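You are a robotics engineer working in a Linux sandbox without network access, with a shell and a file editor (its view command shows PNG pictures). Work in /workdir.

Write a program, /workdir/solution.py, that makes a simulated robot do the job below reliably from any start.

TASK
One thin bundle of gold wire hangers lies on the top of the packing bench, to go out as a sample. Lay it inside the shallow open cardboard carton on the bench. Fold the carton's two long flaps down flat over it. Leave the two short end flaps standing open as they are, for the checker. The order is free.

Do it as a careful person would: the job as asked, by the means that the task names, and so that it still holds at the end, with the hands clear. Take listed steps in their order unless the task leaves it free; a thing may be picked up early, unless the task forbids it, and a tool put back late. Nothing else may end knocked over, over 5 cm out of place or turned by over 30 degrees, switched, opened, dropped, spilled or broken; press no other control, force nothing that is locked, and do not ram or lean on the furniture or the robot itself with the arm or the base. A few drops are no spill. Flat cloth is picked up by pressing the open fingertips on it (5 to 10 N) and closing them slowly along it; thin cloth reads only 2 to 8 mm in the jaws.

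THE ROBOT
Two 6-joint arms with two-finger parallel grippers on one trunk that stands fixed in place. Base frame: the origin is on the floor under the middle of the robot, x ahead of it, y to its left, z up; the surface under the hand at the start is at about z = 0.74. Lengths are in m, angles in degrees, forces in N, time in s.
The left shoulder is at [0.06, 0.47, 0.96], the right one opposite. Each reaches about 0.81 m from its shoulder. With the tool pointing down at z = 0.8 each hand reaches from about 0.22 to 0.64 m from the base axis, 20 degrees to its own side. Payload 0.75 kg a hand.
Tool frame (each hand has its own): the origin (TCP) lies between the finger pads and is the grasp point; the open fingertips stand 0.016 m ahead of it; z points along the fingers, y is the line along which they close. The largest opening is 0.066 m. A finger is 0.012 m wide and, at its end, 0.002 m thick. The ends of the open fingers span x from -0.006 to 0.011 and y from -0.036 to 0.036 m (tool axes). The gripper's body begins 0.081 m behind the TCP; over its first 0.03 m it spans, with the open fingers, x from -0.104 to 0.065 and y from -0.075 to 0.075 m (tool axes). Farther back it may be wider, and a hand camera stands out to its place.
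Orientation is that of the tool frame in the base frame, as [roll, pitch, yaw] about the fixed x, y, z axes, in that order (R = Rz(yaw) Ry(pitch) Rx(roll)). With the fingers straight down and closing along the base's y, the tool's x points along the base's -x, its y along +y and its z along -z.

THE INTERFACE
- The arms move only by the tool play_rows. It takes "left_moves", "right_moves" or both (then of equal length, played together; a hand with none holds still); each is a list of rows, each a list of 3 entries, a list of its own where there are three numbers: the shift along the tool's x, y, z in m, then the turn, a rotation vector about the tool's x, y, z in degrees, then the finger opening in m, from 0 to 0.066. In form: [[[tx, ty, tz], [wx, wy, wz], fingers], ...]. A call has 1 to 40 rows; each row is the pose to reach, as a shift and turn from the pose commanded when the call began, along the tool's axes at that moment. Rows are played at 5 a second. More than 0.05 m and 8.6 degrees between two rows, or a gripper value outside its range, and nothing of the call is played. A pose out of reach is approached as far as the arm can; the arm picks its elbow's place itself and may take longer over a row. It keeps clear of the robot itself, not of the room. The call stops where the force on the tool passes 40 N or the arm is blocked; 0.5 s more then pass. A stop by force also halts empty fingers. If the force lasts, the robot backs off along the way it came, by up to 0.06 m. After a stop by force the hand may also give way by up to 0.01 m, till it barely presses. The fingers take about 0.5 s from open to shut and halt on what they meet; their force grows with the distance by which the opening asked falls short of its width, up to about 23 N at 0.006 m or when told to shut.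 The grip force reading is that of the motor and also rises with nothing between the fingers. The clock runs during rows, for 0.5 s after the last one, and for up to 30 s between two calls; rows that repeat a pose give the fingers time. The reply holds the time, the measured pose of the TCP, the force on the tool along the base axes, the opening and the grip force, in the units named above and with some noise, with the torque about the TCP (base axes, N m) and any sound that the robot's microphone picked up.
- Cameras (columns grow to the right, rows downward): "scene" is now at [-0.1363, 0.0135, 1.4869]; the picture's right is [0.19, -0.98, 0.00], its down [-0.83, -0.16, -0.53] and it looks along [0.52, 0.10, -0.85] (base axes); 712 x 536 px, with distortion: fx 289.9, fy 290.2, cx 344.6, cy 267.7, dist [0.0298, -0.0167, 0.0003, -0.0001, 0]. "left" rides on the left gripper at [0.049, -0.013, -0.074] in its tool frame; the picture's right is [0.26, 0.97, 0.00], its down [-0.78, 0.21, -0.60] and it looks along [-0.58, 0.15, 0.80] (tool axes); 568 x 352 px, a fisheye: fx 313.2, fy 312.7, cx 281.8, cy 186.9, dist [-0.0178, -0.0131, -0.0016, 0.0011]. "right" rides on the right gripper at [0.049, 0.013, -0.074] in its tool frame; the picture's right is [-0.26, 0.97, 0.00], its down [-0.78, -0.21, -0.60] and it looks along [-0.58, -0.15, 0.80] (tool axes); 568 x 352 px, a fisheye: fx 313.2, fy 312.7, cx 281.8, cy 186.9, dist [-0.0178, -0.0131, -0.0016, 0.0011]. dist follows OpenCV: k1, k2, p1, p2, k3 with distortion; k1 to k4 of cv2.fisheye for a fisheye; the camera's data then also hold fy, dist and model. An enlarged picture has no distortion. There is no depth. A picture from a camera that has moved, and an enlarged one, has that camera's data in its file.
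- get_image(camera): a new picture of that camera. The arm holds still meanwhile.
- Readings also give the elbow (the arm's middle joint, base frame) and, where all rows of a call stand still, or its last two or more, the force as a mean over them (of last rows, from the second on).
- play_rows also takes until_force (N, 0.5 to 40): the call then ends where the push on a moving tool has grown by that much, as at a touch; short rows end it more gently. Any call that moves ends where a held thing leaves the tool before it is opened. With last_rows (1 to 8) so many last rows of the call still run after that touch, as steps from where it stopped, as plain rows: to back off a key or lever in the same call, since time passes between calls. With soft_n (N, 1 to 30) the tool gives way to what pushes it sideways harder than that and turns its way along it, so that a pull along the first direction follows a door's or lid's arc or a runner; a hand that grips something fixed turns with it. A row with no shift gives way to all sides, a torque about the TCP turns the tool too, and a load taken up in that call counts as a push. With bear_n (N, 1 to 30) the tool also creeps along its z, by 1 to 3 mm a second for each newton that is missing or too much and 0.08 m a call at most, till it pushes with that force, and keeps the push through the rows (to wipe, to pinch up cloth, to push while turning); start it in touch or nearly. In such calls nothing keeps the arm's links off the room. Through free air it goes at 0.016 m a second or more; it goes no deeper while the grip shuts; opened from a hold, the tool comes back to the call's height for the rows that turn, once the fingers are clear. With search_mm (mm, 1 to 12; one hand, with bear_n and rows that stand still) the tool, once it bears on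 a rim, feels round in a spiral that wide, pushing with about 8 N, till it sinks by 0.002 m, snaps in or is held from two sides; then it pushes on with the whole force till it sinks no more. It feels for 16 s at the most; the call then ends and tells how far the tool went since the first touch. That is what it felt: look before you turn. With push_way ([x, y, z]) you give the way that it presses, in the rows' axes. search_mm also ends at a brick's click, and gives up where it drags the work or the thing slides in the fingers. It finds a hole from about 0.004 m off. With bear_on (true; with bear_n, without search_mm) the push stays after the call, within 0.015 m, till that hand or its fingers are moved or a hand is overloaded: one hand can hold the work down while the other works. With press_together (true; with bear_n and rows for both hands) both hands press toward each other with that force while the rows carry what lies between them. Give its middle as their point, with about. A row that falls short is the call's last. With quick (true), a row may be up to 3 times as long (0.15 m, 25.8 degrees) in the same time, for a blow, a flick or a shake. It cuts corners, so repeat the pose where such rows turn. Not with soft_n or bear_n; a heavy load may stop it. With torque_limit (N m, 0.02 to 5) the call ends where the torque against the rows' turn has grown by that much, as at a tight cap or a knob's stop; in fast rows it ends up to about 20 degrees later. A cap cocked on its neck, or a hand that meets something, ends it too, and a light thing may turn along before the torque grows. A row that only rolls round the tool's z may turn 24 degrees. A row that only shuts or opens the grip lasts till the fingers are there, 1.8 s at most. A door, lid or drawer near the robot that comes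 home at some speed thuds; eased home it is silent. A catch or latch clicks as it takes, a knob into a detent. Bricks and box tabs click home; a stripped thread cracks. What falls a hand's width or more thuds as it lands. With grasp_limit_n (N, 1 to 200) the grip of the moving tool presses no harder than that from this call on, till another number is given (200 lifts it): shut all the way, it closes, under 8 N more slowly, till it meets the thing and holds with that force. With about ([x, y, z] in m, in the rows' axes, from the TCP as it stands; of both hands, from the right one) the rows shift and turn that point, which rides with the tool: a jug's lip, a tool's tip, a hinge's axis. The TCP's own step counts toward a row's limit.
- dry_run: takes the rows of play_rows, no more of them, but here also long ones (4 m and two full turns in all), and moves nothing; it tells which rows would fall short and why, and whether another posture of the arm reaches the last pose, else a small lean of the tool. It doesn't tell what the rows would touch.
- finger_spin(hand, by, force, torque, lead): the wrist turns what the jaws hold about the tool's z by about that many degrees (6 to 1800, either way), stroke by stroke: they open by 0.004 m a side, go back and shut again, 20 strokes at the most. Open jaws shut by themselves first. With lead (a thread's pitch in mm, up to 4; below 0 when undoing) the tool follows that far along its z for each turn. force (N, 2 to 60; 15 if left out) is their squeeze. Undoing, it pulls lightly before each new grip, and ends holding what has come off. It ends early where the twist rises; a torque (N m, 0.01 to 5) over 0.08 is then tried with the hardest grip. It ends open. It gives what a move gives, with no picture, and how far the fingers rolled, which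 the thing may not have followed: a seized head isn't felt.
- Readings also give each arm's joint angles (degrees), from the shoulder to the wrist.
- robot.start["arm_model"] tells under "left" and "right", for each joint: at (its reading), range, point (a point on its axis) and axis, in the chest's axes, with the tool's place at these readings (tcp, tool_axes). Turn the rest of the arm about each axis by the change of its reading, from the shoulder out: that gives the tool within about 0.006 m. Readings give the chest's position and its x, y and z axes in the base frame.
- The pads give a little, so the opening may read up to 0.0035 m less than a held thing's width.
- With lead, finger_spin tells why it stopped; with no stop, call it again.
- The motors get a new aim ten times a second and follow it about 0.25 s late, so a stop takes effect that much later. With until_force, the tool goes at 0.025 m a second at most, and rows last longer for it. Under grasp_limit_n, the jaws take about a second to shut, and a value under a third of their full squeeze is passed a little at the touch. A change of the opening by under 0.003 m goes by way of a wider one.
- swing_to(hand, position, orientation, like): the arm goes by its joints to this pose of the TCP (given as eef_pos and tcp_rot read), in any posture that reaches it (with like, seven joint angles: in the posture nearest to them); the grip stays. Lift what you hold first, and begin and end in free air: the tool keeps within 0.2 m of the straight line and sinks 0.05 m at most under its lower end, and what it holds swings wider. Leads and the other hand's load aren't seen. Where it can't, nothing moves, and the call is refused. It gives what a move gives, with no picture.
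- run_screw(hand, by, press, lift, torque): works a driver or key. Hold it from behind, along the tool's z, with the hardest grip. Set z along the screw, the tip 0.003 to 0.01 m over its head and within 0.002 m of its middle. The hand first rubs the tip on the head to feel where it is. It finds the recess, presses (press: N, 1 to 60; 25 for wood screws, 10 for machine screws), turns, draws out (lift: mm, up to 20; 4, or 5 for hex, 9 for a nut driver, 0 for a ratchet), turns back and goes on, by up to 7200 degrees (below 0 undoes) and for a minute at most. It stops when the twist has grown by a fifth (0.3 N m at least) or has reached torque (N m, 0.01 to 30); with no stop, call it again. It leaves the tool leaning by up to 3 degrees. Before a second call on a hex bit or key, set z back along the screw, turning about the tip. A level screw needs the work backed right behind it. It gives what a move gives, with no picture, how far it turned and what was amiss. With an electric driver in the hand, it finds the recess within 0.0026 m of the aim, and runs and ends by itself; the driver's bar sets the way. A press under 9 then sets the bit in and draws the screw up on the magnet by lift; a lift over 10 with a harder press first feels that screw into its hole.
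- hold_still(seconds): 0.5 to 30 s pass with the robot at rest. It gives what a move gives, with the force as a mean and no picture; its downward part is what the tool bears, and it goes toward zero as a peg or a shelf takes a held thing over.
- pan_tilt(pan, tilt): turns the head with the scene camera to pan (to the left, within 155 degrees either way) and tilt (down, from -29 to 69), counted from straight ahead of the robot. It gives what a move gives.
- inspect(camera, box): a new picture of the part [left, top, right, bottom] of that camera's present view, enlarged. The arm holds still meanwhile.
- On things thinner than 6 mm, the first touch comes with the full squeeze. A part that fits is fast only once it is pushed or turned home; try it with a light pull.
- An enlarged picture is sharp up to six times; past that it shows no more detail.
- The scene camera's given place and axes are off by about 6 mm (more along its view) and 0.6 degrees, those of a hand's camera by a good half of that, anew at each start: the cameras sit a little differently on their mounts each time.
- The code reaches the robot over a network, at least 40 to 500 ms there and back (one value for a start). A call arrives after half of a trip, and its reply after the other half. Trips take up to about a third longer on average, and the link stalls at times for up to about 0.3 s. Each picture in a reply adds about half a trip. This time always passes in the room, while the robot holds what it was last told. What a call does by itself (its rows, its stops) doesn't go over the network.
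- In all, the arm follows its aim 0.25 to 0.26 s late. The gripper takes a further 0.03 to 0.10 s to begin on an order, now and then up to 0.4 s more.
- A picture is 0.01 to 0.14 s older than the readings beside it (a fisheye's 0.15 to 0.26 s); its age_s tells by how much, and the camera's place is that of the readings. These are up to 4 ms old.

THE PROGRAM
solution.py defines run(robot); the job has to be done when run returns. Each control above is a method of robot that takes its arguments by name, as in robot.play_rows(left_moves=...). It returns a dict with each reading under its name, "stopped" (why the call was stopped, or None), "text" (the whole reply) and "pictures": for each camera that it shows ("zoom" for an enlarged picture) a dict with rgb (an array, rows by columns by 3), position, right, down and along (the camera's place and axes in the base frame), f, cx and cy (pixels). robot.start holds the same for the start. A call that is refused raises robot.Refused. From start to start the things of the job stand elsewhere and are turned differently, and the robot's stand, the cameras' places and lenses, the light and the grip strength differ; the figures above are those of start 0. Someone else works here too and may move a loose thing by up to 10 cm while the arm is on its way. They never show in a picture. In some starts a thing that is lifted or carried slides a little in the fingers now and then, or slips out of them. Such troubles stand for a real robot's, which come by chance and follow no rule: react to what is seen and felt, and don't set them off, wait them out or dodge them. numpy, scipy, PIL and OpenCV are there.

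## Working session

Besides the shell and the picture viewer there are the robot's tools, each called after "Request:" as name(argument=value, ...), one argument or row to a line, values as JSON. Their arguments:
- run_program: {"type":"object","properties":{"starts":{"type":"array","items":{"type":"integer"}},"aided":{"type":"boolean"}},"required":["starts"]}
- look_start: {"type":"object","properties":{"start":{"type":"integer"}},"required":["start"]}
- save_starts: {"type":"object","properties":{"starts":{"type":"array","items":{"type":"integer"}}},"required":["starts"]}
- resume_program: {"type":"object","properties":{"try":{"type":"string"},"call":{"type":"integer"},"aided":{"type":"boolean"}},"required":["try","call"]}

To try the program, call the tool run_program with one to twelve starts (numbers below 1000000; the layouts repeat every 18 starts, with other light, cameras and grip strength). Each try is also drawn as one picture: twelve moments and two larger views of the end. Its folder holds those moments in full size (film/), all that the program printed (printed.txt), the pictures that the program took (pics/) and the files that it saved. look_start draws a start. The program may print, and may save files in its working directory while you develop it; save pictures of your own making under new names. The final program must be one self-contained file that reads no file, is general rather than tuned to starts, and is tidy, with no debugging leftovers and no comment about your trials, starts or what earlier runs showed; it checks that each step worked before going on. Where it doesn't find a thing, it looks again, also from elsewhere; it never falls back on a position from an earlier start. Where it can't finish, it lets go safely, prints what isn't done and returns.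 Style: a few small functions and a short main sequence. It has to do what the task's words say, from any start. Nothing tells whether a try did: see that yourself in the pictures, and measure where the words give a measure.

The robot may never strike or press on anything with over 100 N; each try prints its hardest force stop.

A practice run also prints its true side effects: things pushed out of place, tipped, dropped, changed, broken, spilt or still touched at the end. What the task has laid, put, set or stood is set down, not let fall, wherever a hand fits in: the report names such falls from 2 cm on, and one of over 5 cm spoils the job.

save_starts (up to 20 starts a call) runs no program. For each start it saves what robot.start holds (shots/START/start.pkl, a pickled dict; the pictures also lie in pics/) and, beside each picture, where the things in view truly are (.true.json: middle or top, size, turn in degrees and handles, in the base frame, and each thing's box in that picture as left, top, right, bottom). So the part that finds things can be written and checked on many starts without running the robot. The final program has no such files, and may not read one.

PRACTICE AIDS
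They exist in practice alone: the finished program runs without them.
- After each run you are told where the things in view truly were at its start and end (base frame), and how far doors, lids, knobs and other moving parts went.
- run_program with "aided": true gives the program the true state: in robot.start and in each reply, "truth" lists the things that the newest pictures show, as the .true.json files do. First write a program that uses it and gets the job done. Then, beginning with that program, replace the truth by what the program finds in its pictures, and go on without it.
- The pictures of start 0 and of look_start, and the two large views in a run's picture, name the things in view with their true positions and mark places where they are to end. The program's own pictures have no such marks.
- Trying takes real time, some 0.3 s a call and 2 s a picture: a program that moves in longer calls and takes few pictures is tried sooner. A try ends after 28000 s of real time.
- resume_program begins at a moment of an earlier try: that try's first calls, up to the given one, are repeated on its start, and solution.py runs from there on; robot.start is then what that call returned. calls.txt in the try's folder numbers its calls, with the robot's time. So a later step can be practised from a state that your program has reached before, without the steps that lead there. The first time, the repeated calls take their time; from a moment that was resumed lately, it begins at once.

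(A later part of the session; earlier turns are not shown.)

View /workdir/pics/m.png

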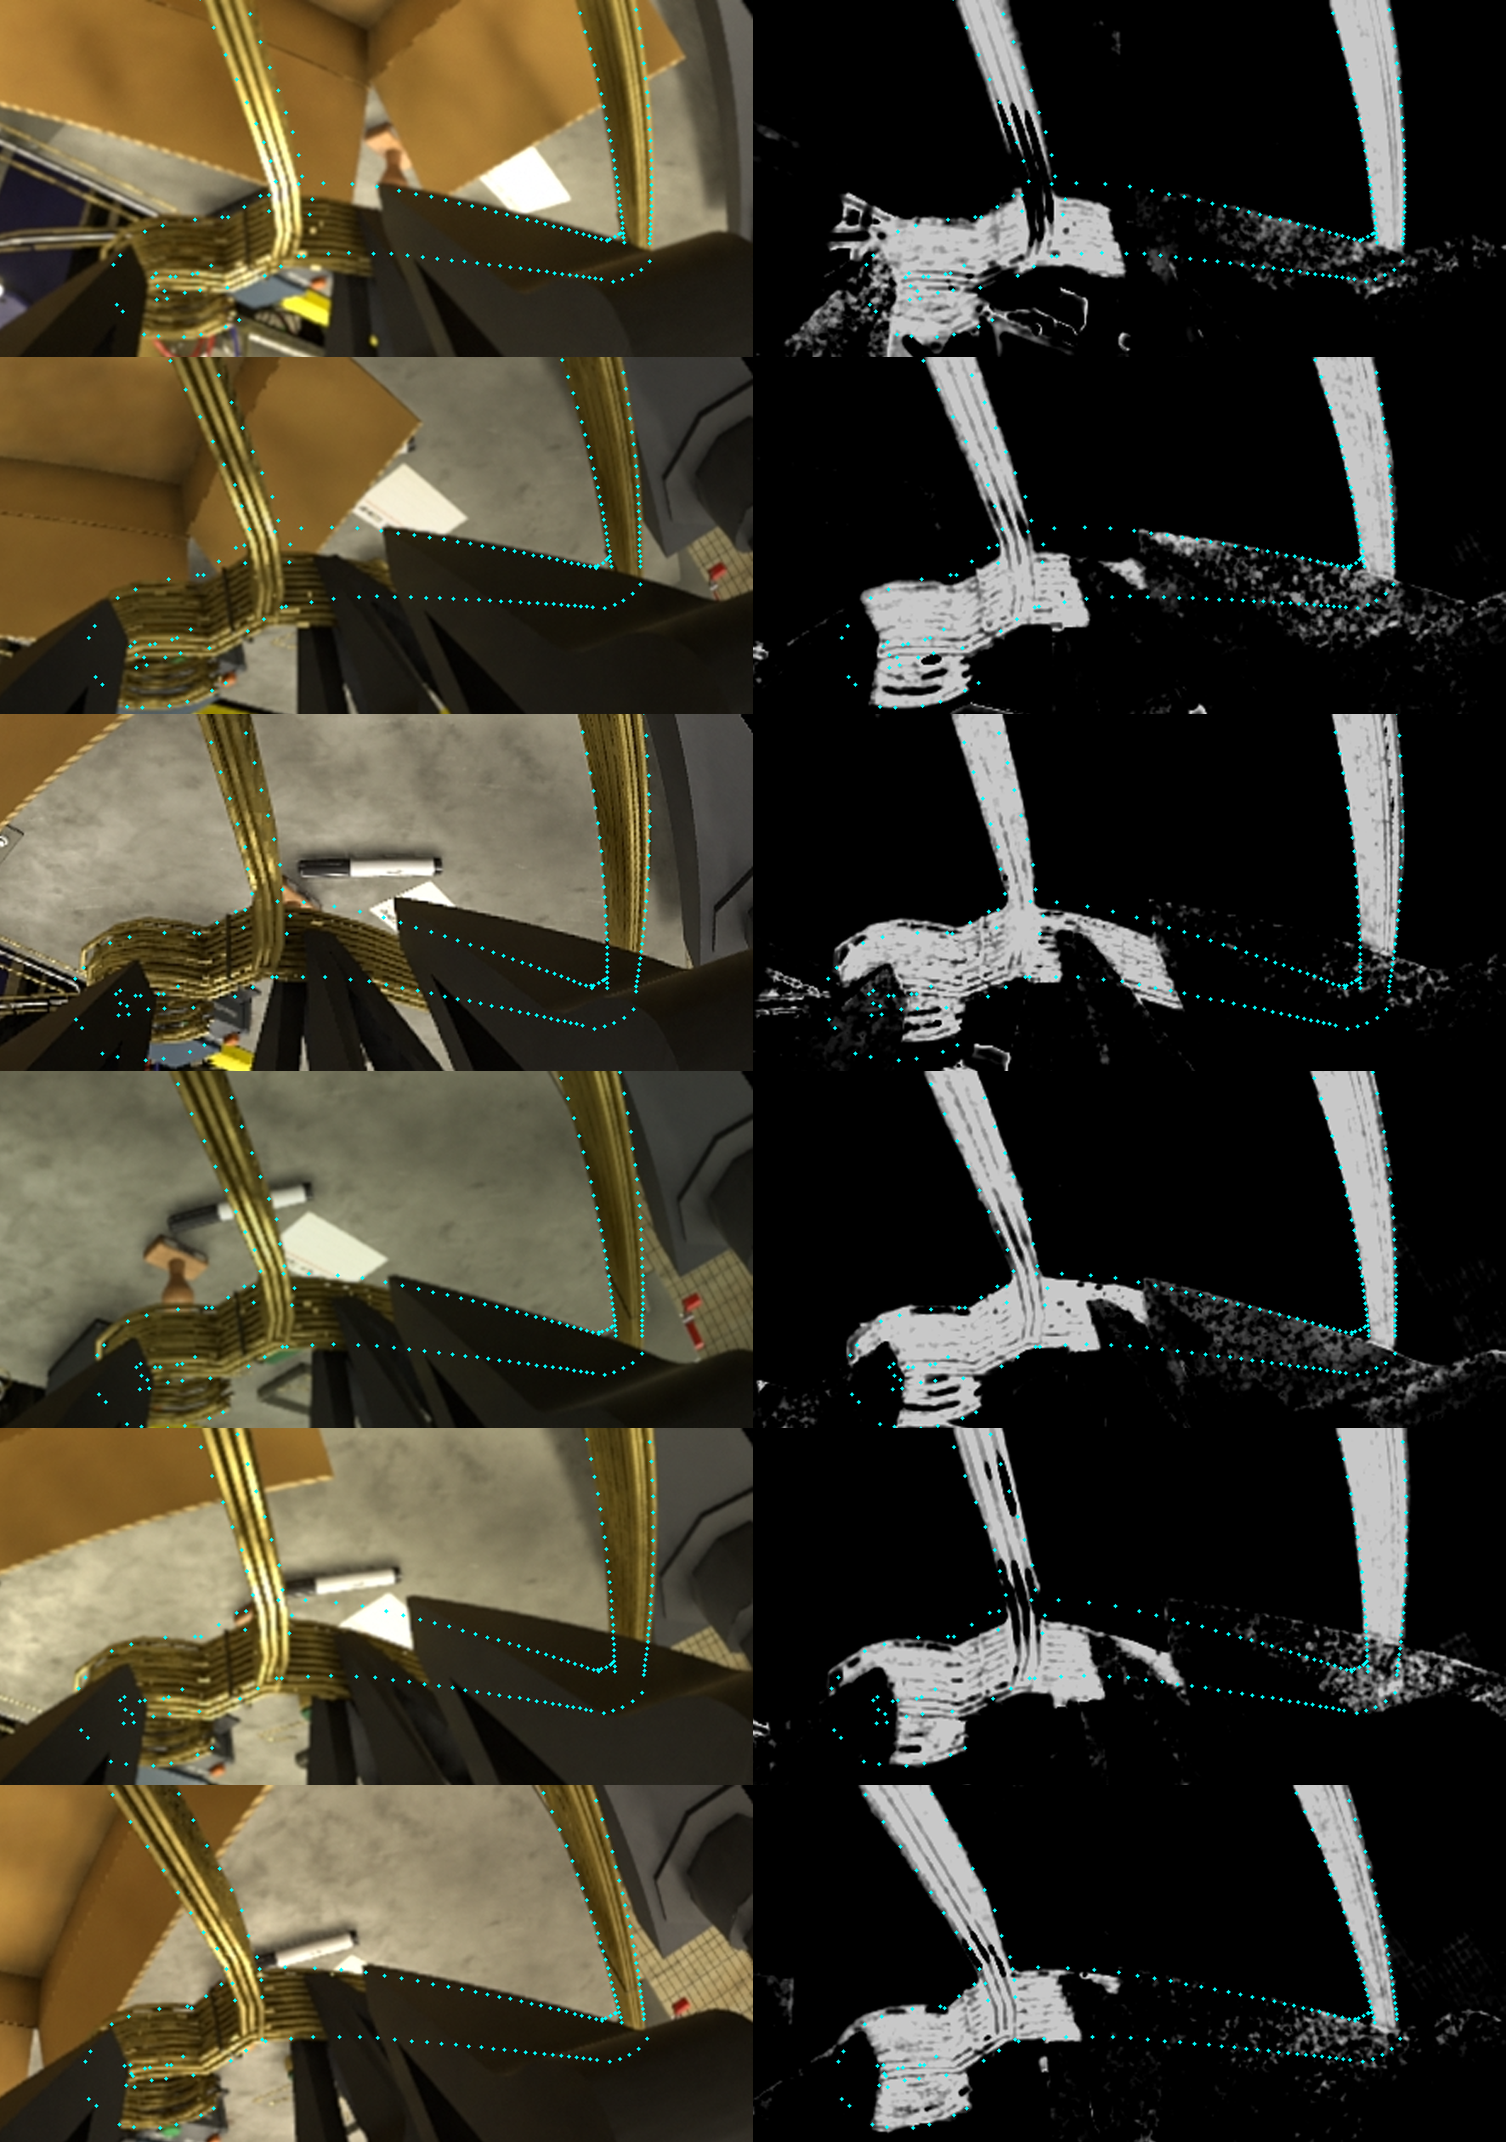

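```bash
cd /workdir && ls -la . dev runs && cat dev/base.py dev/e6.py
```

```text
.:
total 40
drwxr-xr-x  7 agent agent  4096 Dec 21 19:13 .
drwxr-xr-x 22 root  root   4096 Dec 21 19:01 ..
drwxr-xr-x  2 agent agent  4096 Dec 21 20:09 dev
drwxr-xr-x  2 agent agent  4096 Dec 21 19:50 pics
drwxr-xr-x 19 agent agent  4096 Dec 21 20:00 runs
drwxr-xr-x 20 agent agent  4096 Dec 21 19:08 shots
-rw-r--r--  1 agent agent 10031 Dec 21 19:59 solution.py
drwxr-xr-x  3 agent agent  4096 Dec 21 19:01 start0

dev:
total 84
drwxr-xr-x 2 agent agent 4096 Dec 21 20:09 .
drwxr-xr-x 7 agent agent 4096 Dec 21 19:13 ..
-rw-r--r-- 1 agent agent 2897 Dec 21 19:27 base.py
-rw-r--r-- 1 agent agent 1546 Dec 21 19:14 e1.py
-rw-r--r-- 1 agent agent 1513 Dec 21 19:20 e2.py
-rw-r--r-- 1 agent agent 4752 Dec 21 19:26 e3.py
-rw-r--r-- 1 agent agent 4743 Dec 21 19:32 e4.py
-rw-r--r-- 1 agent agent 1964 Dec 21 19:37 e5.py
-rw-r--r-- 1 agent agent 7134 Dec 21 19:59 e6.py
-rw-r--r-- 1 agent agent 1363 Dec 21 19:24 ik.py
-rw-r--r-- 1 agent agent  322 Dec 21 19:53 lay.py
-rw-r--r-- 1 agent agent  340 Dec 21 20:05 logs.py
-rw-r--r-- 1 agent agent 1511 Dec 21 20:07 shape.py
-rw-r--r-- 1 agent agent  663 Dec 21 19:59 t.py
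-rw-r--r-- 1 agent agent  851 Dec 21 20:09 t1.py
-rw-r--r-- 1 agent agent  594 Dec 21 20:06 tv.py
-rw-r--r-- 1 agent agent 1859 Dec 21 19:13 util.py
-rw-r--r-- 1 agent agent 3929 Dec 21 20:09 vis.py

runs:
total 76
drwxr-xr-x 19 agent agent 4096 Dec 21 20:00 .
drwxr-xr-x  7 agent agent 4096 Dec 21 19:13 ..
drwxr-xr-x  4 agent agent 4096 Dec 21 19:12 002_start0
drwxr-xr-x  4 agent agent 4096 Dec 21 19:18 003_start0
drwxr-xr-x  4 agent agent 4096 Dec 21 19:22 004_start0
drwxr-xr-x  4 agent agent 4096 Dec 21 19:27 005_start0
drwxr-xr-x  4 agent agent 4096 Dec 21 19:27 005_start5
drwxr-xr-x  4 agent agent 4096 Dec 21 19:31 006_start0
drwxr-xr-x  4 agent agent 4096 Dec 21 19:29 006_start5
drwxr-xr-x  4 agent agent 4096 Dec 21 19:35 007_start0
drwxr-xr-x  4 agent agent 4096 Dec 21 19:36 007_start5
drwxr-xr-x  4 agent agent 4096 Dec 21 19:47 008_start0
drwxr-xr-x  4 agent agent 4096 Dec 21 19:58 009_start0
drwxr-xr-x  4 agent agent 4096 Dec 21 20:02 010_start19
drwxr-xr-x  4 agent agent 4096 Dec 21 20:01 010_start21
drwxr-xr-x  4 agent agent 4096 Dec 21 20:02 010_start23
drwxr-xr-x  4 agent agent 4096 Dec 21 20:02 010_start28
drwxr-xr-x  4 agent agent 4096 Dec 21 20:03 010_start29
drwxr-xr-x  4 agent agent 4096 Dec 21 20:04 010_start30
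import numpy as np, cv2, time, pickle
from scipy.spatial.transform import Rotation as Rot
OPEN=0.066
def rz(a): return Rot.from_euler('z',a,degrees=True).as_matrix()
def rot(v): return Rot.from_rotvec(np.asarray(v,float),degrees=True).as_matrix()
def rvec(R): return Rot.from_matrix(R).as_rotvec(degrees=True)
def pose(p,R=np.eye(3)):
    T=np.eye(4);T[:3,:3]=R;T[:3,3]=p;return T
inv=np.linalg.inv
DOWN=np.diag([-1.,1,-1])
def down(p,yaw=0): return pose(p,rz(yaw)@DOWN)
def shifted(T,d): return pose(T[:3,3]+d,T[:3,:3])
class Arm:
    def __init__(s,robot,side):
        s.robot,s.side=robot,side; s.r=robot.start; s.cmd=s.now; s.grip=min(s.r[side+'_grip_width'],OPEN)
    @property
    def now(s): return pose(s.r[s.side+'_eef_pos'],Rot.from_euler('xyz',s.r[s.side+'_tcp_rot'],degrees=True).as_matrix())
    @property
    def width(s): return s.r[s.side+'_grip_width']
    def say(s,t=''):
        d=inv(s.cmd)@s.now
        print(t,s.side,'t',s.r['clock'],'pos',s.r[s.side+'_eef_pos'],'rot',s.r[s.side+'_tcp_rot'],'err',np.round((s.now-s.cmd)[:3,3]*1000,1),np.round(s.cmd[:3,:3]@rvec(d[:3,:3]),1),'F',s.r[s.side+'_contact_force'],'T',s.r[s.side+'_wrist_torque'],'w',s.width,s.r[s.side+'_finger_force'],'q',s.r[s.side+'_joint angles'],s.r['stopped'] or '')
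    def path(s,goals,step=0.03,turn=7):
        out=[];a=s.cmd
        for b in goals:
            w=rvec(a[:3,:3].T@b[:3,:3]);d=b[:3,3]-a[:3,3]
            n=max(1,int(np.ceil(max(np.linalg.norm(d)/step,np.linalg.norm(w)/turn))))
            out+=[pose(a[:3,3]+d*k/n,a[:3,:3]@rot(w*k/n)) for k in range(1,n+1)]
            a=b
        return out
    def move(s,*goals,grip=None,step=0.03,turn=7,**kw):
        if grip is not None: s.grip=grip
        P=s.path(goals or [s.cmd]*4,step,turn)
        for i in range(0,len(P),40):
            rel=[inv(s.cmd)@T for T in P[i:i+40]]
            rows=[[T[:3,3].tolist(),rvec(T[:3,:3]).tolist(),s.grip] for T in rel]
            s.r=s.robot.play_rows(**{s.side+'_moves':rows},**kw)
            if s.r['stopped']:
                print('STOP',s.r['stopped']); s.cmd=s.now; return False
            s.cmd=P[i:i+40][-1]
        return True
    def settle(s,goal,n=2):
        for _ in range(n):
            e=goal@inv(s.now)
            s.move(e@s.cmd)
def truth(r,name):
    for t in r['truth']:
        if t['name']==name and 'centre' in t: return t
    for t in r['truth']:
        if t['name']==name and 'top' in t: return dict(t,centre=[*t['top'][:2],0.777])
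def box_around(pic,P,m=12):
    Q=(np.asarray(P)-pic['position'])@np.array([pic['right'],pic['down'],pic['along']]).T
    uv=Q[:,:2]/Q[:,2:]*pic['f']+[pic['cx'],pic['cy']]
    lo=np.maximum(uv.min(0)-m,0);hi=np.minimum(uv.max(0)+m,[712,536])
    return [int(x) for x in (*lo,*hi)]
def zoom(robot,pic,c,r=0.25):
    c=np.asarray(c)
    return robot.inspect(camera='scene',box=box_around(pic,[c+[r,0,0],c-[r,0,0],c+[0,r,0],c-[0,r,0]]))
def hold(p,along,lean): return pose(p,rz(along)@rot([0,lean,0])@np.diag([1.,-1,-1]))
NAME='thin hanger bundle'
SH={'left':np.array([0.06,0.47,0.96]),'right':np.array([0.06,-0.47,0.96])}
def tb(r):
    b=truth(r,NAME)
    return None if b is None else (b['centre'],b['yaw'],b['tilt'],b['handles'][0],b['foot_top_z'])
def cmp(tag,arm,G):
    b=truth(arm.r,NAME)
    if b is None: print(tag,'unseen');return
    B=arm.now@inv(G)
    v=np.array(b['centre'])-b['handles'][0]
    print(tag,'t',arm.r['clock'],'err',np.round(B[:3,:3].T@(b['centre']-B[:3,3])*1000),'v',np.round(np.degrees(B[:3,:3].T@v/0.093),1)[[0,2]],'w',arm.width,tb(arm.r))
def flaps(r): return [(t['name'][14:19],t['now']) for t in r['truth'] if 'flap' in t['name']], truth(r,'sample carton')['centre'],truth(r,'sample carton')['yaw']
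LOG=[]
def snap(robot,tag,r):
    for k,p in r['pictures'].items():
        LOG.append(dict(tag=tag,cam=k,pic=p,truth=r.get('truth'),L=ARMS[0].now,R=ARMS[1].now))
    return r
ARMS=[]
LP=down([0.30,0.45,1.08]);RP=down([0.2,-0.33,1.12])
GL=hold([-0.026,0.005,0.007],25,-25);GR=hold([0.028,0.004,0.006],-25,28)
def run(robot):
    L=Arm(robot,'left');R=Arm(robot,'right');ARMS[:]=[L,R]
    try:
        for k in range(3):
            R.move(shifted(R.cmd,[0,0,max(0,1.0-R.cmd[2,3])]),RP,grip=OPEN);L.move(shifted(L.cmd,[0,0,max(0,1.0-L.cmd[2,3])]),LP,grip=OPEN)
            if job(robot,L,R): break
            print('LOST')
    finally: pickle.dump(LOG,open('log.pkl','wb'))
def carton(r):
    c=truth(r,'sample carton')
    opts=[pose([*c['centre'][:2],0.761],rz(a)) for a in ((c['yaw']+190)%180-190,(c['yaw']+190)%180-10)]
    return min(opts,key=lambda C:np.linalg.norm((shifted(C,[0,0,0.21])@GR@[0,0,-0.2,1])[:3]-SH['right']))
def tpose(b):
    v=np.array(b['centre'])-b['handles'][0]+[0,0,0.002];v/=np.linalg.norm(v)
    u=np.cross(v,[0,0,1]);u/=np.linalg.norm(u)
    return pose(b['centre'],np.array([u,v,np.cross(u,v)]).T)
def finger(arm,p,V):
    d=(SH[arm.side]-p)[:2];h=np.linalg.norm(d);d=d/h
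    for l in range(0,45):
        a=np.radians(l)
        if np.hypot(h-0.216*np.sin(a),p[2]+0.216*np.cos(a)-0.96)<0.585: break
    x=V
    return pose(p,rot(l*np.array([-d[1],d[0],0]))@np.array([x,np.cross([0,0,-1],x),[0,0,-1]]).T)@pose([0,0,-0.016])
def fold(robot,C,side,pic):
    C=pose([*C[:2,3],0.817],C[:3,:3])
    def cost(o):
        p=(C@[o[1],side*0.16,0,1])[:3]
        return 3*max(0,min(p[0]-0.33,-0.15-p[1]))+np.linalg.norm(p-SH[o[0].side])+0.5*abs(o[1])
    arm,u=min([(a,u) for a in ARMS for u in (-0.14,-0.07,0,0.07,0.14)],key=cost)
    print('fold',side,arm.side,u)
    def at(v,z,k=1): return finger(arm,(C@[u*k,side*v,z,1])[:3],C[:3,1]*np.sign(C[:2,1]@(SH[arm.side]-C[:3,3])[:2]))
    arm.move(at(0.16,0.2),at(0.165,0.125),grip=0);arm.move(at(0.165,0.055),step=0.02);arm.say('outside');print(flaps(arm.r))
    arm.move(*[at(0.103-0.07*np.sin(a),0.07*np.cos(a),k) for a,k in zip(np.radians([-20,5,30,55,75]),(1,1,0.9,0.8,0.7))],step=0.015);arm.say('75');print(flaps(arm.r))
    snap(robot,'f75',zoom(robot,pic,[*C[:2,3],0.82],0.3))
    arm.move(at(0.035,-0.012,0.7),step=0.01);arm.say('flat');print(flaps(arm.r))
    arm.move(at(0.035,0.17,0.7),LP if arm.side=='left' else RP);print(flaps(arm.r))
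    return snap(robot,'folded',zoom(robot,pic,[*C[:2,3],0.82],0.3))
def job(robot,L,R):
    robot.pan_tilt(pan=10,tilt=54)
    r=snap(robot,'wide',robot.get_image(camera='scene'));pic=r['pictures']['scene']
    c=truth(r,'sample carton');b=truth(r,NAME)
    snap(robot,'carton',zoom(robot,pic,[*c['centre'][:2],0.82],0.3))
    snap(robot,'bundle',zoom(robot,pic,b['centre'],0.24))
    if b['centre'][1]<0.25: print('OUT OF REACH',tb(r));return True
    for k in range(3):
        B=pose(b['centre'],rz(b['yaw']))
        L.move(shifted(B@GL,[0,0,0.15]),shifted(B@GL,[0,0,0.05]),grip=0.055);L.settle(shifted(B@GL,[0,0,0.05]),1)
        r=snap(robot,'above',robot.get_image(camera='left'));b2=truth(r,NAME)
        if np.linalg.norm(np.subtract(b2['centre'],b['centre']))<0.003: break
        print('MOVED',b,b2);b=b2
    L.move(shifted(L.cmd,[0,0,-0.05]),step=0.012);L.say('down');print(tb(L.r))
    snap(robot,'down',robot.get_image(camera='left'))
    L.move(grip=0);L.say('shut');cmp('shut',L,GL)
    H=pose([0.35,0.06,1.02],rz(-100)@rot([-11,-4,0]))
    if not L.move(shifted(L.cmd,[0,0,0.05]),step=0.012):L.say();return
    cmp('lift',L,GL)
    if not L.move(shifted(B,[0,0,0.25])@GL,step=0.025,turn=6):L.say();cmp('lost',L,GL);return
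    cmp('up',L,GL)
    snap(robot,'up',robot.get_image(camera='left'))
    snap(robot,'up',zoom(robot,pic,L.now[:3,3],0.27))
    if not L.move(H@GL,step=0.025,turn=6):L.say();cmp('lost',L,GL);return
    L.say('H');cmp('H',L,GL)
    if L.width<0.003: return
    r=snap(robot,'held',zoom(robot,pic,H[:3,3],0.27));b=truth(r,NAME)
    snap(robot,'held',robot.get_image(camera='left'))
    Hn=tpose(b)
    pre=Hn@GR@pose([0,0,-0.06])
    R.move(shifted(pre,[0,-0.08,0.03]),pre,grip=0.05);R.settle(pre,1);R.say('pre');print(R.r['text'][:300])
    snap(robot,'handover',robot.get_image(camera='right'))
    snap(robot,'handover',zoom(robot,pic,H[:3,3],0.27))
    R.move(R.cmd@pose([0,0,0.06]),step=0.015);R.say('in');print(R.r['text'][:300]);R.settle(Hn@GR,1);R.say('in')
    snap(robot,'in',robot.get_image(camera='right'))
    R.move(grip=0);R.say('shut');cmp('both',R,GR)
    snap(robot,'both',zoom(robot,pic,H[:3,3],0.27))
    if R.width<0.003: print('MISSED');return True
    L.move(grip=0.05);L.say('let go');L.move(L.cmd@pose([0,0,-0.07]));L.say('back');L.move(LP)
    R.r=L.r;R.say('took');cmp('took',R,GR)
    snap(robot,'took',robot.get_image(camera='right'))
    r=snap(robot,'took',zoom(robot,pic,H[:3,3],0.27));C=carton(robot.get_image(camera='scene'))
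    hover=shifted(C,[0,0,0.215])@pose([0,0.006,0])
    if not R.move(shifted(hover,[0,0,0.015])@GR,step=0.025,turn=6):R.say();cmp('lost',R,GR);return
    R.say('hover');cmp('hover',R,GR)
    if R.width<0.003: return
    for z in (0.21,0.17,0.14):
        r=snap(robot,'hover%g'%z,zoom(robot,pic,[*C[:2,3],0.8+z/2],0.3));b=truth(r,NAME)
        snap(robot,'hover%g'%z,robot.get_image(camera='right'))
        want=shifted(C,[0,0,0]+np.array([0,0,{0.21:0.14,0.17:0.095,0.14:0.07}[z]]))@pose([0,0.006,0])
        v=np.array(b['centre'])-b['handles'][0]
        dy=(np.degrees(np.arctan2(C[1,1],C[0,1]))-np.degrees(np.arctan2(v[1],v[0]))+180)%360-180
        print('fix',np.round((want[:3,3]-b['centre'])*1000),round(dy,1))
        R.move(pose(want[:3,3],rot(C[:3,0]*8*(z>0.2))@rz(dy))@pose(-np.array(b['centre']))@R.cmd,step=0.012);R.say();cmp(z,R,GR)
    R.move(shifted(R.cmd,-0.012*C[:3,1]),step=0.005);cmp('side',R,GR)
    for k in range(4):
        P=(R.cmd@inv(GR))[:3,3]
        R.move(pose(P+[0,0,-0.02],rot(-2.7*C[:3,0]*(k>0)))@pose(-P)@R.cmd,step=0.007);R.say('low');cmp('low',R,GR)
    snap(robot,'low',zoom(robot,pic,[*C[:2,3],0.82],0.3))
    R.move(grip=0.03);cmp('open',R,GR)
    R.move(shifted(R.cmd,[0,0,0.22]),RP);print(flaps(R.r))
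    r=snap(robot,'laid',zoom(robot,pic,[*C[:2,3],0.82],0.3))
    C=carton(r)
    for side in sorted((1,-1),key=lambda s:-s*C[0,1]): r=fold(robot,C,side,pic)
    return True
```

```bash
cd /workdir && cat dev/vis.py dev/tv.py dev/t1.py dev/util.py dev/logs.py dev/lay.py dev/ik.py
```

```text
import numpy as np, cv2
from scipy.spatial.transform import Rotation as Rot
RNG=np.random.default_rng(0)
def ramp(x,lo,hi): return np.clip((x-lo)/(hi-lo),0,1)
def unit(v): return v/np.linalg.norm(v,axis=-1,keepdims=True)
def chroma(pic):
    rgb=cv2.GaussianBlur(pic['rgb'].astype(np.float32),(0,0),0.7)+2
    red,yellow=np.log(rgb[...,0]/rgb[...,1]),np.log(rgb[...,1]/rgb[...,2])
    grey=(yellow<0.35)&(rgb[...,1]>40)
    return red-np.median(red[grey]),yellow-np.median(yellow[grey]),rgb[...,1]
def colours(pic):
    red,yellow,g=chroma(pic)
    strong=ramp(yellow,0.15,0.5)*ramp(g,14,24)
    warmth=red/np.maximum(yellow,0.1)
    card=ramp(warmth,0.2,0.34)
    return strong*ramp(warmth,0.02,0.08)*(1-card),strong*card
def project(pic,P):
    q=(P-pic['position'])@np.array([pic['right'],pic['down'],pic['along']]).T
    r=np.hypot(q[...,0],q[...,1])+1e-9
    if pic.get('model')=='fisheye':
        a=np.arctan2(r,q[...,2]);s=a*np.polyval([*pic['dist'][::-1],1],a*a)/r
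    else: s=1/np.maximum(q[...,2],1e-3)
    return q[...,:2]*s[...,None]*[pic['f'],pic.get('fy',pic['f'])]+[pic['cx'],pic['cy']]
def sample(img,uv):
    uv=uv.astype(np.float32)
    return cv2.remap(img,uv.reshape(len(uv),-1,2),None,cv2.INTER_LINEAR,borderMode=cv2.BORDER_REPLICATE).reshape(uv.shape[:-1])
def moved(T,x):
    x=np.atleast_2d(x);D=np.tile(np.eye(4),(len(x),1,1))
    D[:,:3,3]=x[:,:3];D[:,:3,:3]=Rot.from_rotvec(x[:,3:6],degrees=True).as_matrix()
    return T@D
def place(Ts,P): return P.reshape(-1,3)@Ts[:,:3,:3].swapaxes(1,2)+Ts[:,None,:3,3]
def strand(corners,step):
    c=np.c_[np.array(corners,float)/1000,np.zeros(len(corners))];P=[];T=[]
    for a,b in zip(c,c[1:]):
        n=max(1,round(np.linalg.norm(b-a)/step))
        P+=[a+(b-a)*(k+.5)/n for k in range(n)];T+=[unit(b-a)]*n
    return np.array(P),np.array(T)
HALF=[(0,24),(13,13),(30,3),(189,-71),(193,-75),(195,-80),(195,-85),(192,-90),(187,-92.5),(0,-92.5)]
HOOK=[(0,24),(0,46)]+[(0.5+20*np.sin(a),72-20*np.cos(a)) for a in np.radians(np.arange(45,300,40))]
def model(half=HALF,hook=HOOK):
    parts=[strand(half,0.008),strand([(-u,v) for u,v in half],0.008),strand(hook,0.008)]
    return [np.concatenate(p) for p in zip(*parts)]
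WIRE,TANG=model()
THICK=[0.0032,0.012]
def probes(pic,T,blur):
    ray=WIRE-np.linalg.solve(T,[*pic['position'],1])[:3];far=np.linalg.norm(ray,axis=1)
    across=unit(np.cross(TANG,ray))
    half=THICK[0]*np.hypot(across[:,0],across[:,1])+THICK[1]*abs(across[:,2])
    gap=1.5*blur*far/pic['f']
    inner,outer=np.maximum(half-gap,0),half+gap
    uv=project(pic,place(T[None],WIRE))[0]
    seen=((uv>0)&(uv<pic['rgb'].shape[1::-1])).all(1)
    weight=(seen+1e-6)/far
    return np.array([WIRE+across*d[:,None] for d in (inner,-inner,outer,-outer)]),weight/weight.sum()
def contrast(pic,img,Ts,PW):
    v=sample(img,project(pic,place(Ts,PW[0]))).reshape(len(Ts),4,-1)
    return (v[:,0]+v[:,1]-v[:,2]-v[:,3])@PW[1]/2
def climb(score,spread,mean,cov,rounds,n=200):
    for _ in range(rounds):
        x=RNG.multivariate_normal(mean,cov,n)
        s=score(x)-0.003*((x/spread)**2).sum(1)
        top=x[np.argsort(-s)[:n//8]]
        cov=0.5*cov+0.5*(top-mean).T@(top-mean)/len(top);mean=top.mean(0)
    return mean,cov
def fit_bundle(pic,T,spread,blurs=(12,6,3,1.5),rounds=8):
    gold=colours(pic)[0];spread=np.array(spread,float);x=np.zeros(6);cov=np.diag(spread**2)
    for blur in blurs:
        img=cv2.GaussianBlur(gold,(0,0),blur);P=probes(pic,moved(T,x)[0],blur)
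        x,cov=climb(lambda x:contrast(pic,img,moved(T,x),P),spread,x,cov,rounds)
        cov=cov*2+np.diag((spread*0.03)**2)
    B=moved(T,x)
    return B[0],float(contrast(pic,img,B,P)[0])
def draw(pic,B,scale=1):
    im=cv2.resize(pic['rgb'],None,fx=scale,fy=scale,interpolation=cv2.INTER_CUBIC)
    for p in ((project(pic,place(B[None],probes(pic,B,0)[0][2:]))[0]+.5)*scale-.5): cv2.circle(im,(int(round(p[0])),int(round(p[1]))),1+(scale>1),(0,255,255),-1)
    return im
import sys;sys.path.insert(0,'/workdir/dev')
from util import montage
from base import *
from logs import *
from vis import *
def hold(p,along,lean): return pose(p,rz(along)@rot([0,lean,0])@np.diag([1.,-1,-1]))
GL=hold([-0.026,0.005,0.007],25,-25);GR=hold([0.028,0.004,0.006],-25,28)
def tpose(b):
    v=np.array(b['centre'])-b['handles'][0]+[0,0,0.002];v/=np.linalg.norm(v)
    u=np.cross(v,[0,0,1]);u/=np.linalg.norm(u)
    return pose(b['centre'],np.array([u,v,np.cross(u,v)]).T)
def diff(A,B):
    D=inv(A)@B
    return np.round(D[:3,3]*1000,1).tolist(),np.round(rvec(D[:3,:3]),1).tolist()
import sys;sys.path.insert(0,'/workdir/dev')
from tv import *
ims=[];rng=np.random.default_rng(1)
want=eval(sys.argv[1]);spread=np.array(eval(sys.argv[2]),float);blurs=eval(sys.argv[3])
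for l in list(logs('009*'))+list(logs('01*')):
    if (l['tag'],l['cam']) in want:
        b=tr(l,'thin hanger bundle')
        if not b: continue
        T=tpose(b);t=time.time()
        res=[fit_bundle(l['pic'],moved(T,rng.normal(size=6)*spread*0.8*(k>0))[0],spread,blurs) for k in range(4)]
        B,s=max(res,key=lambda r:r[1])
        print(l['run'],l['tag'],diff(T,B),[round(r[1],2) for r in res],[round(float(np.abs(r[0]-B)[:3,3].max()*1000),1) for r in res],[round(float(np.abs(rvec(r[0][:3,:3].T@B[:3,:3])).max()),1) for r in res],round((time.time()-t)/4,2))
        ims.append(draw(l['pic'],B,1))
montage(ims[:12],'/workdir/pics/m.png',cols=3,scale=0.9)
import json, numpy as np, cv2, glob, pickle
from PIL import Image
def load(path):
    path=path.replace('.png','')
    d=json.load(open(path+'.json'))
    for k in ('position','right','down','along','dist'):
        if k in d: d[k]=np.array(d[k],float)
    d['rgb']=np.array(Image.open(path+'.png').convert('RGB'))
    return d
def project(p,P):
    P=np.asarray(P,float)
    Q=(P-p['position'])@np.array([p['right'],p['down'],p['along']]).T
    x,y=Q[...,0]/Q[...,2],Q[...,1]/Q[...,2]
    if 'dist' in p:
        k=p['dist']; r2=x*x+y*y
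        if p.get('model')=='fisheye':
            r=np.sqrt(r2)+1e-12; t=np.arctan(r); s=t*(1+k[0]*t**2+k[1]*t**4+k[2]*t**6+k[3]*t**8)/r
            x,y=x*s,y*s
        else:
            s=1+k[0]*r2+k[1]*r2**2+k[4]*r2**3
            x,y=x*s+2*k[2]*x*y+k[3]*(r2+2*x*x),y*s+k[2]*(r2+2*y*y)+2*k[3]*x*y
    return np.stack([p['cx']+p['f']*x,p['cy']+p.get('fy',p['f'])*y],-1)
def onplane(p,uv,z):
    uv=np.asarray(uv,float)
    d=((uv[...,:1]-p['cx'])/p['f'])*p['right']+((uv[...,1:]-p['cy'])/p['f'])*p['down']+p['along']
    return p['position']+d*((z-p['position'][2])/d[...,2:])
def topview(p,z,x0,x1,y0,y1,s=0.0005):
    xs=np.arange(x1,x0,-s); ys=np.arange(y1,y0,-s)
    X,Y=np.meshgrid(xs,ys,indexing='ij')
    uv=project(p,np.stack([X,Y,np.full_like(X,z)],-1)).astype(np.float32)
    return cv2.remap(p['rgb'],uv[...,0],uv[...,1],cv2.INTER_CUBIC)
def save(a,n): Image.fromarray(a).save(n)
def montage(files,out,cols=2,scale=1.0):
    ims=[Image.open(f).convert('RGB') if isinstance(f,str) else Image.fromarray(f) for f in files]
    w=int(max(i.width for i in ims)*scale);h=int(max(i.height for i in ims)*scale)
    W=Image.new('RGB',(w*cols,h*((len(ims)+cols-1)//cols)))
    for k,i in enumerate(ims): W.paste(i.resize((int(i.width*scale),int(i.height*scale)),Image.LANCZOS),((k%cols)*w,(k//cols)*h))
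    W.save(out)
import pickle,glob,re
def logs(pat):
    for f in sorted(glob.glob('/workdir/runs/%s/log.pkl'%pat)):
        for k,l in enumerate(pickle.load(open(f,'rb'))):
            l['run']=f.split('/')[-2];l['k']=k
            yield l
def tr(l,name):
    out={}
    for t in l['truth'] or []:
        if t['name']==name: out.update(t)
    return out
import json,glob,numpy as np
LAY=[]
for i in range(18):
    t=json.load(open(glob.glob('/workdir/shots/%d/pics/*scene*.true.json'%i)[0]))['things']
    d={}
    for x in t: d.setdefault(x['name'],{}).update(x)
    c=d['sample carton'];LAY.append((c['centre'][0],c['centre'][1],c['yaw'],d['thin hanger bundle']['centre']))
from base import *
import pickle
S=pickle.load(open('/workdir/shots/0/start.pkl','rb'))
def fk(side,q,jac=False):
    m=S['arm_model'][side];T=np.eye(4);ax=[];pt=[]
    for a,p,at,qq in zip(m['axis'],m['point'],m['at'],q):
        a=np.array(a,float);p=np.array(p)+[0,0,0.96]
        ax.append(T[:3,:3]@a);pt.append((T@[*p,1])[:3])
        R=rot(a*(qq-at));T=T@pose(p-R@p,R)
    E=T@pose(np.array(m['tcp'])+[0,0,0.96],Rot.from_matrix(np.array(m['tool_axes']).T).as_matrix())
    if jac: return E,np.array([np.r_[np.cross(a,E[:3,3]-p),0.2*a] for a,p in zip(ax,pt)]).T,pt
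    return E
def ik(side,T,q):
    q=np.array(q,float)
    for _ in range(60):
        E,J,_p=fk(side,q,True)
        e=np.r_[T[:3,3]-E[:3,3],0.2*np.radians(rvec(T[:3,:3]@E[:3,:3].T))]
        if np.linalg.norm(e)<1e-4: break
        d=np.degrees(np.linalg.solve(J.T@J+1e-5*np.eye(7),J.T@e));q+=d*min(1,10/np.abs(d).max())
    return q,np.linalg.norm(e)
def follow(side,poses,q=None):
    q=q if q is not None else S['arm_model'][side]['at'];a=fk(side,q);out=[];Q=[]
    for b in poses:
        w=rvec(a[:3,:3].T@b[:3,:3]);d=b[:3,3]-a[:3,3];worst=0
        for k in range(1,16):
            q,e=ik(side,pose(a[:3,3]+d*k/15,a[:3,:3]@rot(w*k/15)),q);Q.append(q);worst=max(worst,e)
        out.append((np.round(np.delete(q,2)).astype(int).tolist(),round(worst,3)));a=b
    return out,np.array(Q)
```

```bash
cd /workdir && ls runs/010_start19 runs/010_start19/pics | head -80; cat shots/0/pics/*scene*.true.json | head -c 5000
```

```text
runs/010_start19:
calls.txt
film
film.png
log.pkl
pics
printed.txt
solution.py

runs/010_start19/pics:
000_left.json
000_left.png
000_right.json
000_right.png
000_scene.json
000_scene.png
005_scene.json
005_scene.png
006_zoom.json
006_zoom.png
007_zoom.json
007_zoom.png
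011_left.json
011_left.png
013_left.json
013_left.png
018_left.json
018_left.png
019_zoom.json
019_zoom.png
022_zoom.json
022_zoom.png
023_left.json
023_left.png
026_right.json
026_right.png
027_zoom.json
027_zoom.png
031_right.json
031_right.png
033_zoom.json
033_zoom.png
038_right.json
038_right.png
039_zoom.json
039_zoom.png
040_scene.json
040_scene.png
042_zoom.json
042_zoom.png
043_right.json
043_right.png
046_zoom.json
046_zoom.png
047_right.json
047_right.png
049_zoom.json
049_zoom.png
050_right.json
050_right.png
058_zoom.json
058_zoom.png
062_zoom.json
062_zoom.png
068_zoom.json
068_zoom.png
072_zoom.json
072_zoom.png
077_zoom.json
077_zoom.png
081_zoom.json
081_zoom.png
{"time_s": 0.0, "things": [{"name": "thin hanger bundle", "centre": [0.378, 0.503, 0.754], "size": [0.395, 0.194, 0.027], "yaw": -90.0, "tilt": 0, "foot_top_z": [0.74, 0.768], "handles": [[0.285, 0.503, 0.756]], "box": [150, 206, 278, 267]}, {"name": "sample carton", "top": [0.397, -0.067, 0.748], "size": [0.409, 0.194], "yaw": -72.0}, {"name": "sample carton back flap", "centre": [0.503, -0.032, 0.864], "handles": [[0.508, -0.03, 0.899]], "moves": "turns", "axis": [0.31, -0.95, 0.0], "pivot": [0.495, -0.035, 0.817], "now": -10.0, "shut_open": [90.0, 0.0], "box": [327, 182, 471, 222]}, {"name": "sample carton front flap", "centre": [0.284, -0.104, 0.862], "handles": [[0.272, -0.108, 0.895]], "moves": "turns", "axis": [-0.31, 0.95, 0.0], "pivot": [0.299, -0.099, 0.817], "now": -20.0, "shut_open": [90.0, 0.0], "box": [339, 251, 511, 280]}, {"name": "sample carton left flap", "centre": [0.323, 0.155, 0.853], "handles": [[0.318, 0.172, 0.884]], "moves": "turns", "axis": [0.95, 0.31, 0.0], "pivot": [0.331, 0.133, 0.812], "now": -30.0, "shut_open": [90.0, 0.0], "box": [311, 205, 339, 279]}, {"name": "sample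 carton right flap", "centre": [0.47, -0.289, 0.853], "handles": [[0.476, -0.306, 0.884]], "moves": "turns", "axis": [-0.95, -0.31, 0.0], "pivot": [0.463, -0.267, 0.812], "now": -30.0, "shut_open": [90.0, 0.0], "box": [465, 187, 521, 255]}, {"name": "marker pen", "centre": [0.41, 0.305, 0.749], "size": [0.135, 0.02, 0.018], "yaw": -35.0, "tilt": 0, "foot_top_z": [0.74, 0.758], "box": [268, 220, 304, 247]}, {"name": "sample carton", "centre": [0.397, -0.067, 0.777], "size": [0.425, 0.21, 0.075], "yaw": -72.0, "tilt": 0, "foot_top_z": [0.74, 0.815], "box": [329, 206, 490, 293]}, {"name": "rubber stamp", "centre": [0.5, 0.3, 0.779], "size": [0.062, 0.032, 0.078], "yaw": -90.0, "tilt": 0, "foot_top_z": [0.74, 0.818], "handles": [[0.5, 0.3, 0.801]], "box": [285, 196, 305, 218]}, {"name": "old returns label", "centre": [0.45, -0.46, 1.011], "size": [0.06, 0.04, 0.0], "yaw": -86.0, "tilt": 0, "foot_top_z": [1.01, 1.011], "box": [580, 187, 611, 202]}, {"name": "lot card", "centre": [0.415, 0.435, 0.74], "size": [0.127, 0.076, 0.0], "yaw": -87.0, "tilt": 0, "foot_top_z": [0.74, 0.74], "box": [227, 218, 271, 239]}, {"name": "print key", "centre": [0.659, 0.312, 0.832], "handles": [[0.659, 0.312, 0.835]], "moves": "slides", "axis": [0.0, 0.0, -1.0], "now": -0.0, "shut_open": [0.0, 0.003]}, {"name": "printer power switch", "centre": [0.658, 0.377, 0.834], "handles": [[0.658, 0.377, 0.835]], "moves": "slides", "axis": [0.0, -1.0, 0.0], "now": 0.0, "shut_open": [0.0, 0.016]}, {"name": "sponge", "centre": [0.53, 0.485, 0.756], "corners": [[0.579, 0.507, 0.743], [0.491, 0.522, 0.743], [0.481, 0.463, 0.757], [0.569, 0.448, 0.769]], "top_z": 0.772, "box": [230, 184, 262, 212]}, {"name": "label printer", "centre": [0.7, 0.34, 0.784], "size": [0.11, 0.18, 0.088], "yaw": -90.0, "tilt": 0, "foot_top_z":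 [0.74, 0.828], "box": [281, 141, 318, 186]}, {"name": "wire hanger", "centre": [0.725, 0.015, 0.887], "size": [0.4, 0.003, 0.192], "yaw": -90.0, "tilt": 0, "foot_top_z": [0.79, 0.983], "box": [339, 116, 440, 172]}]}
```

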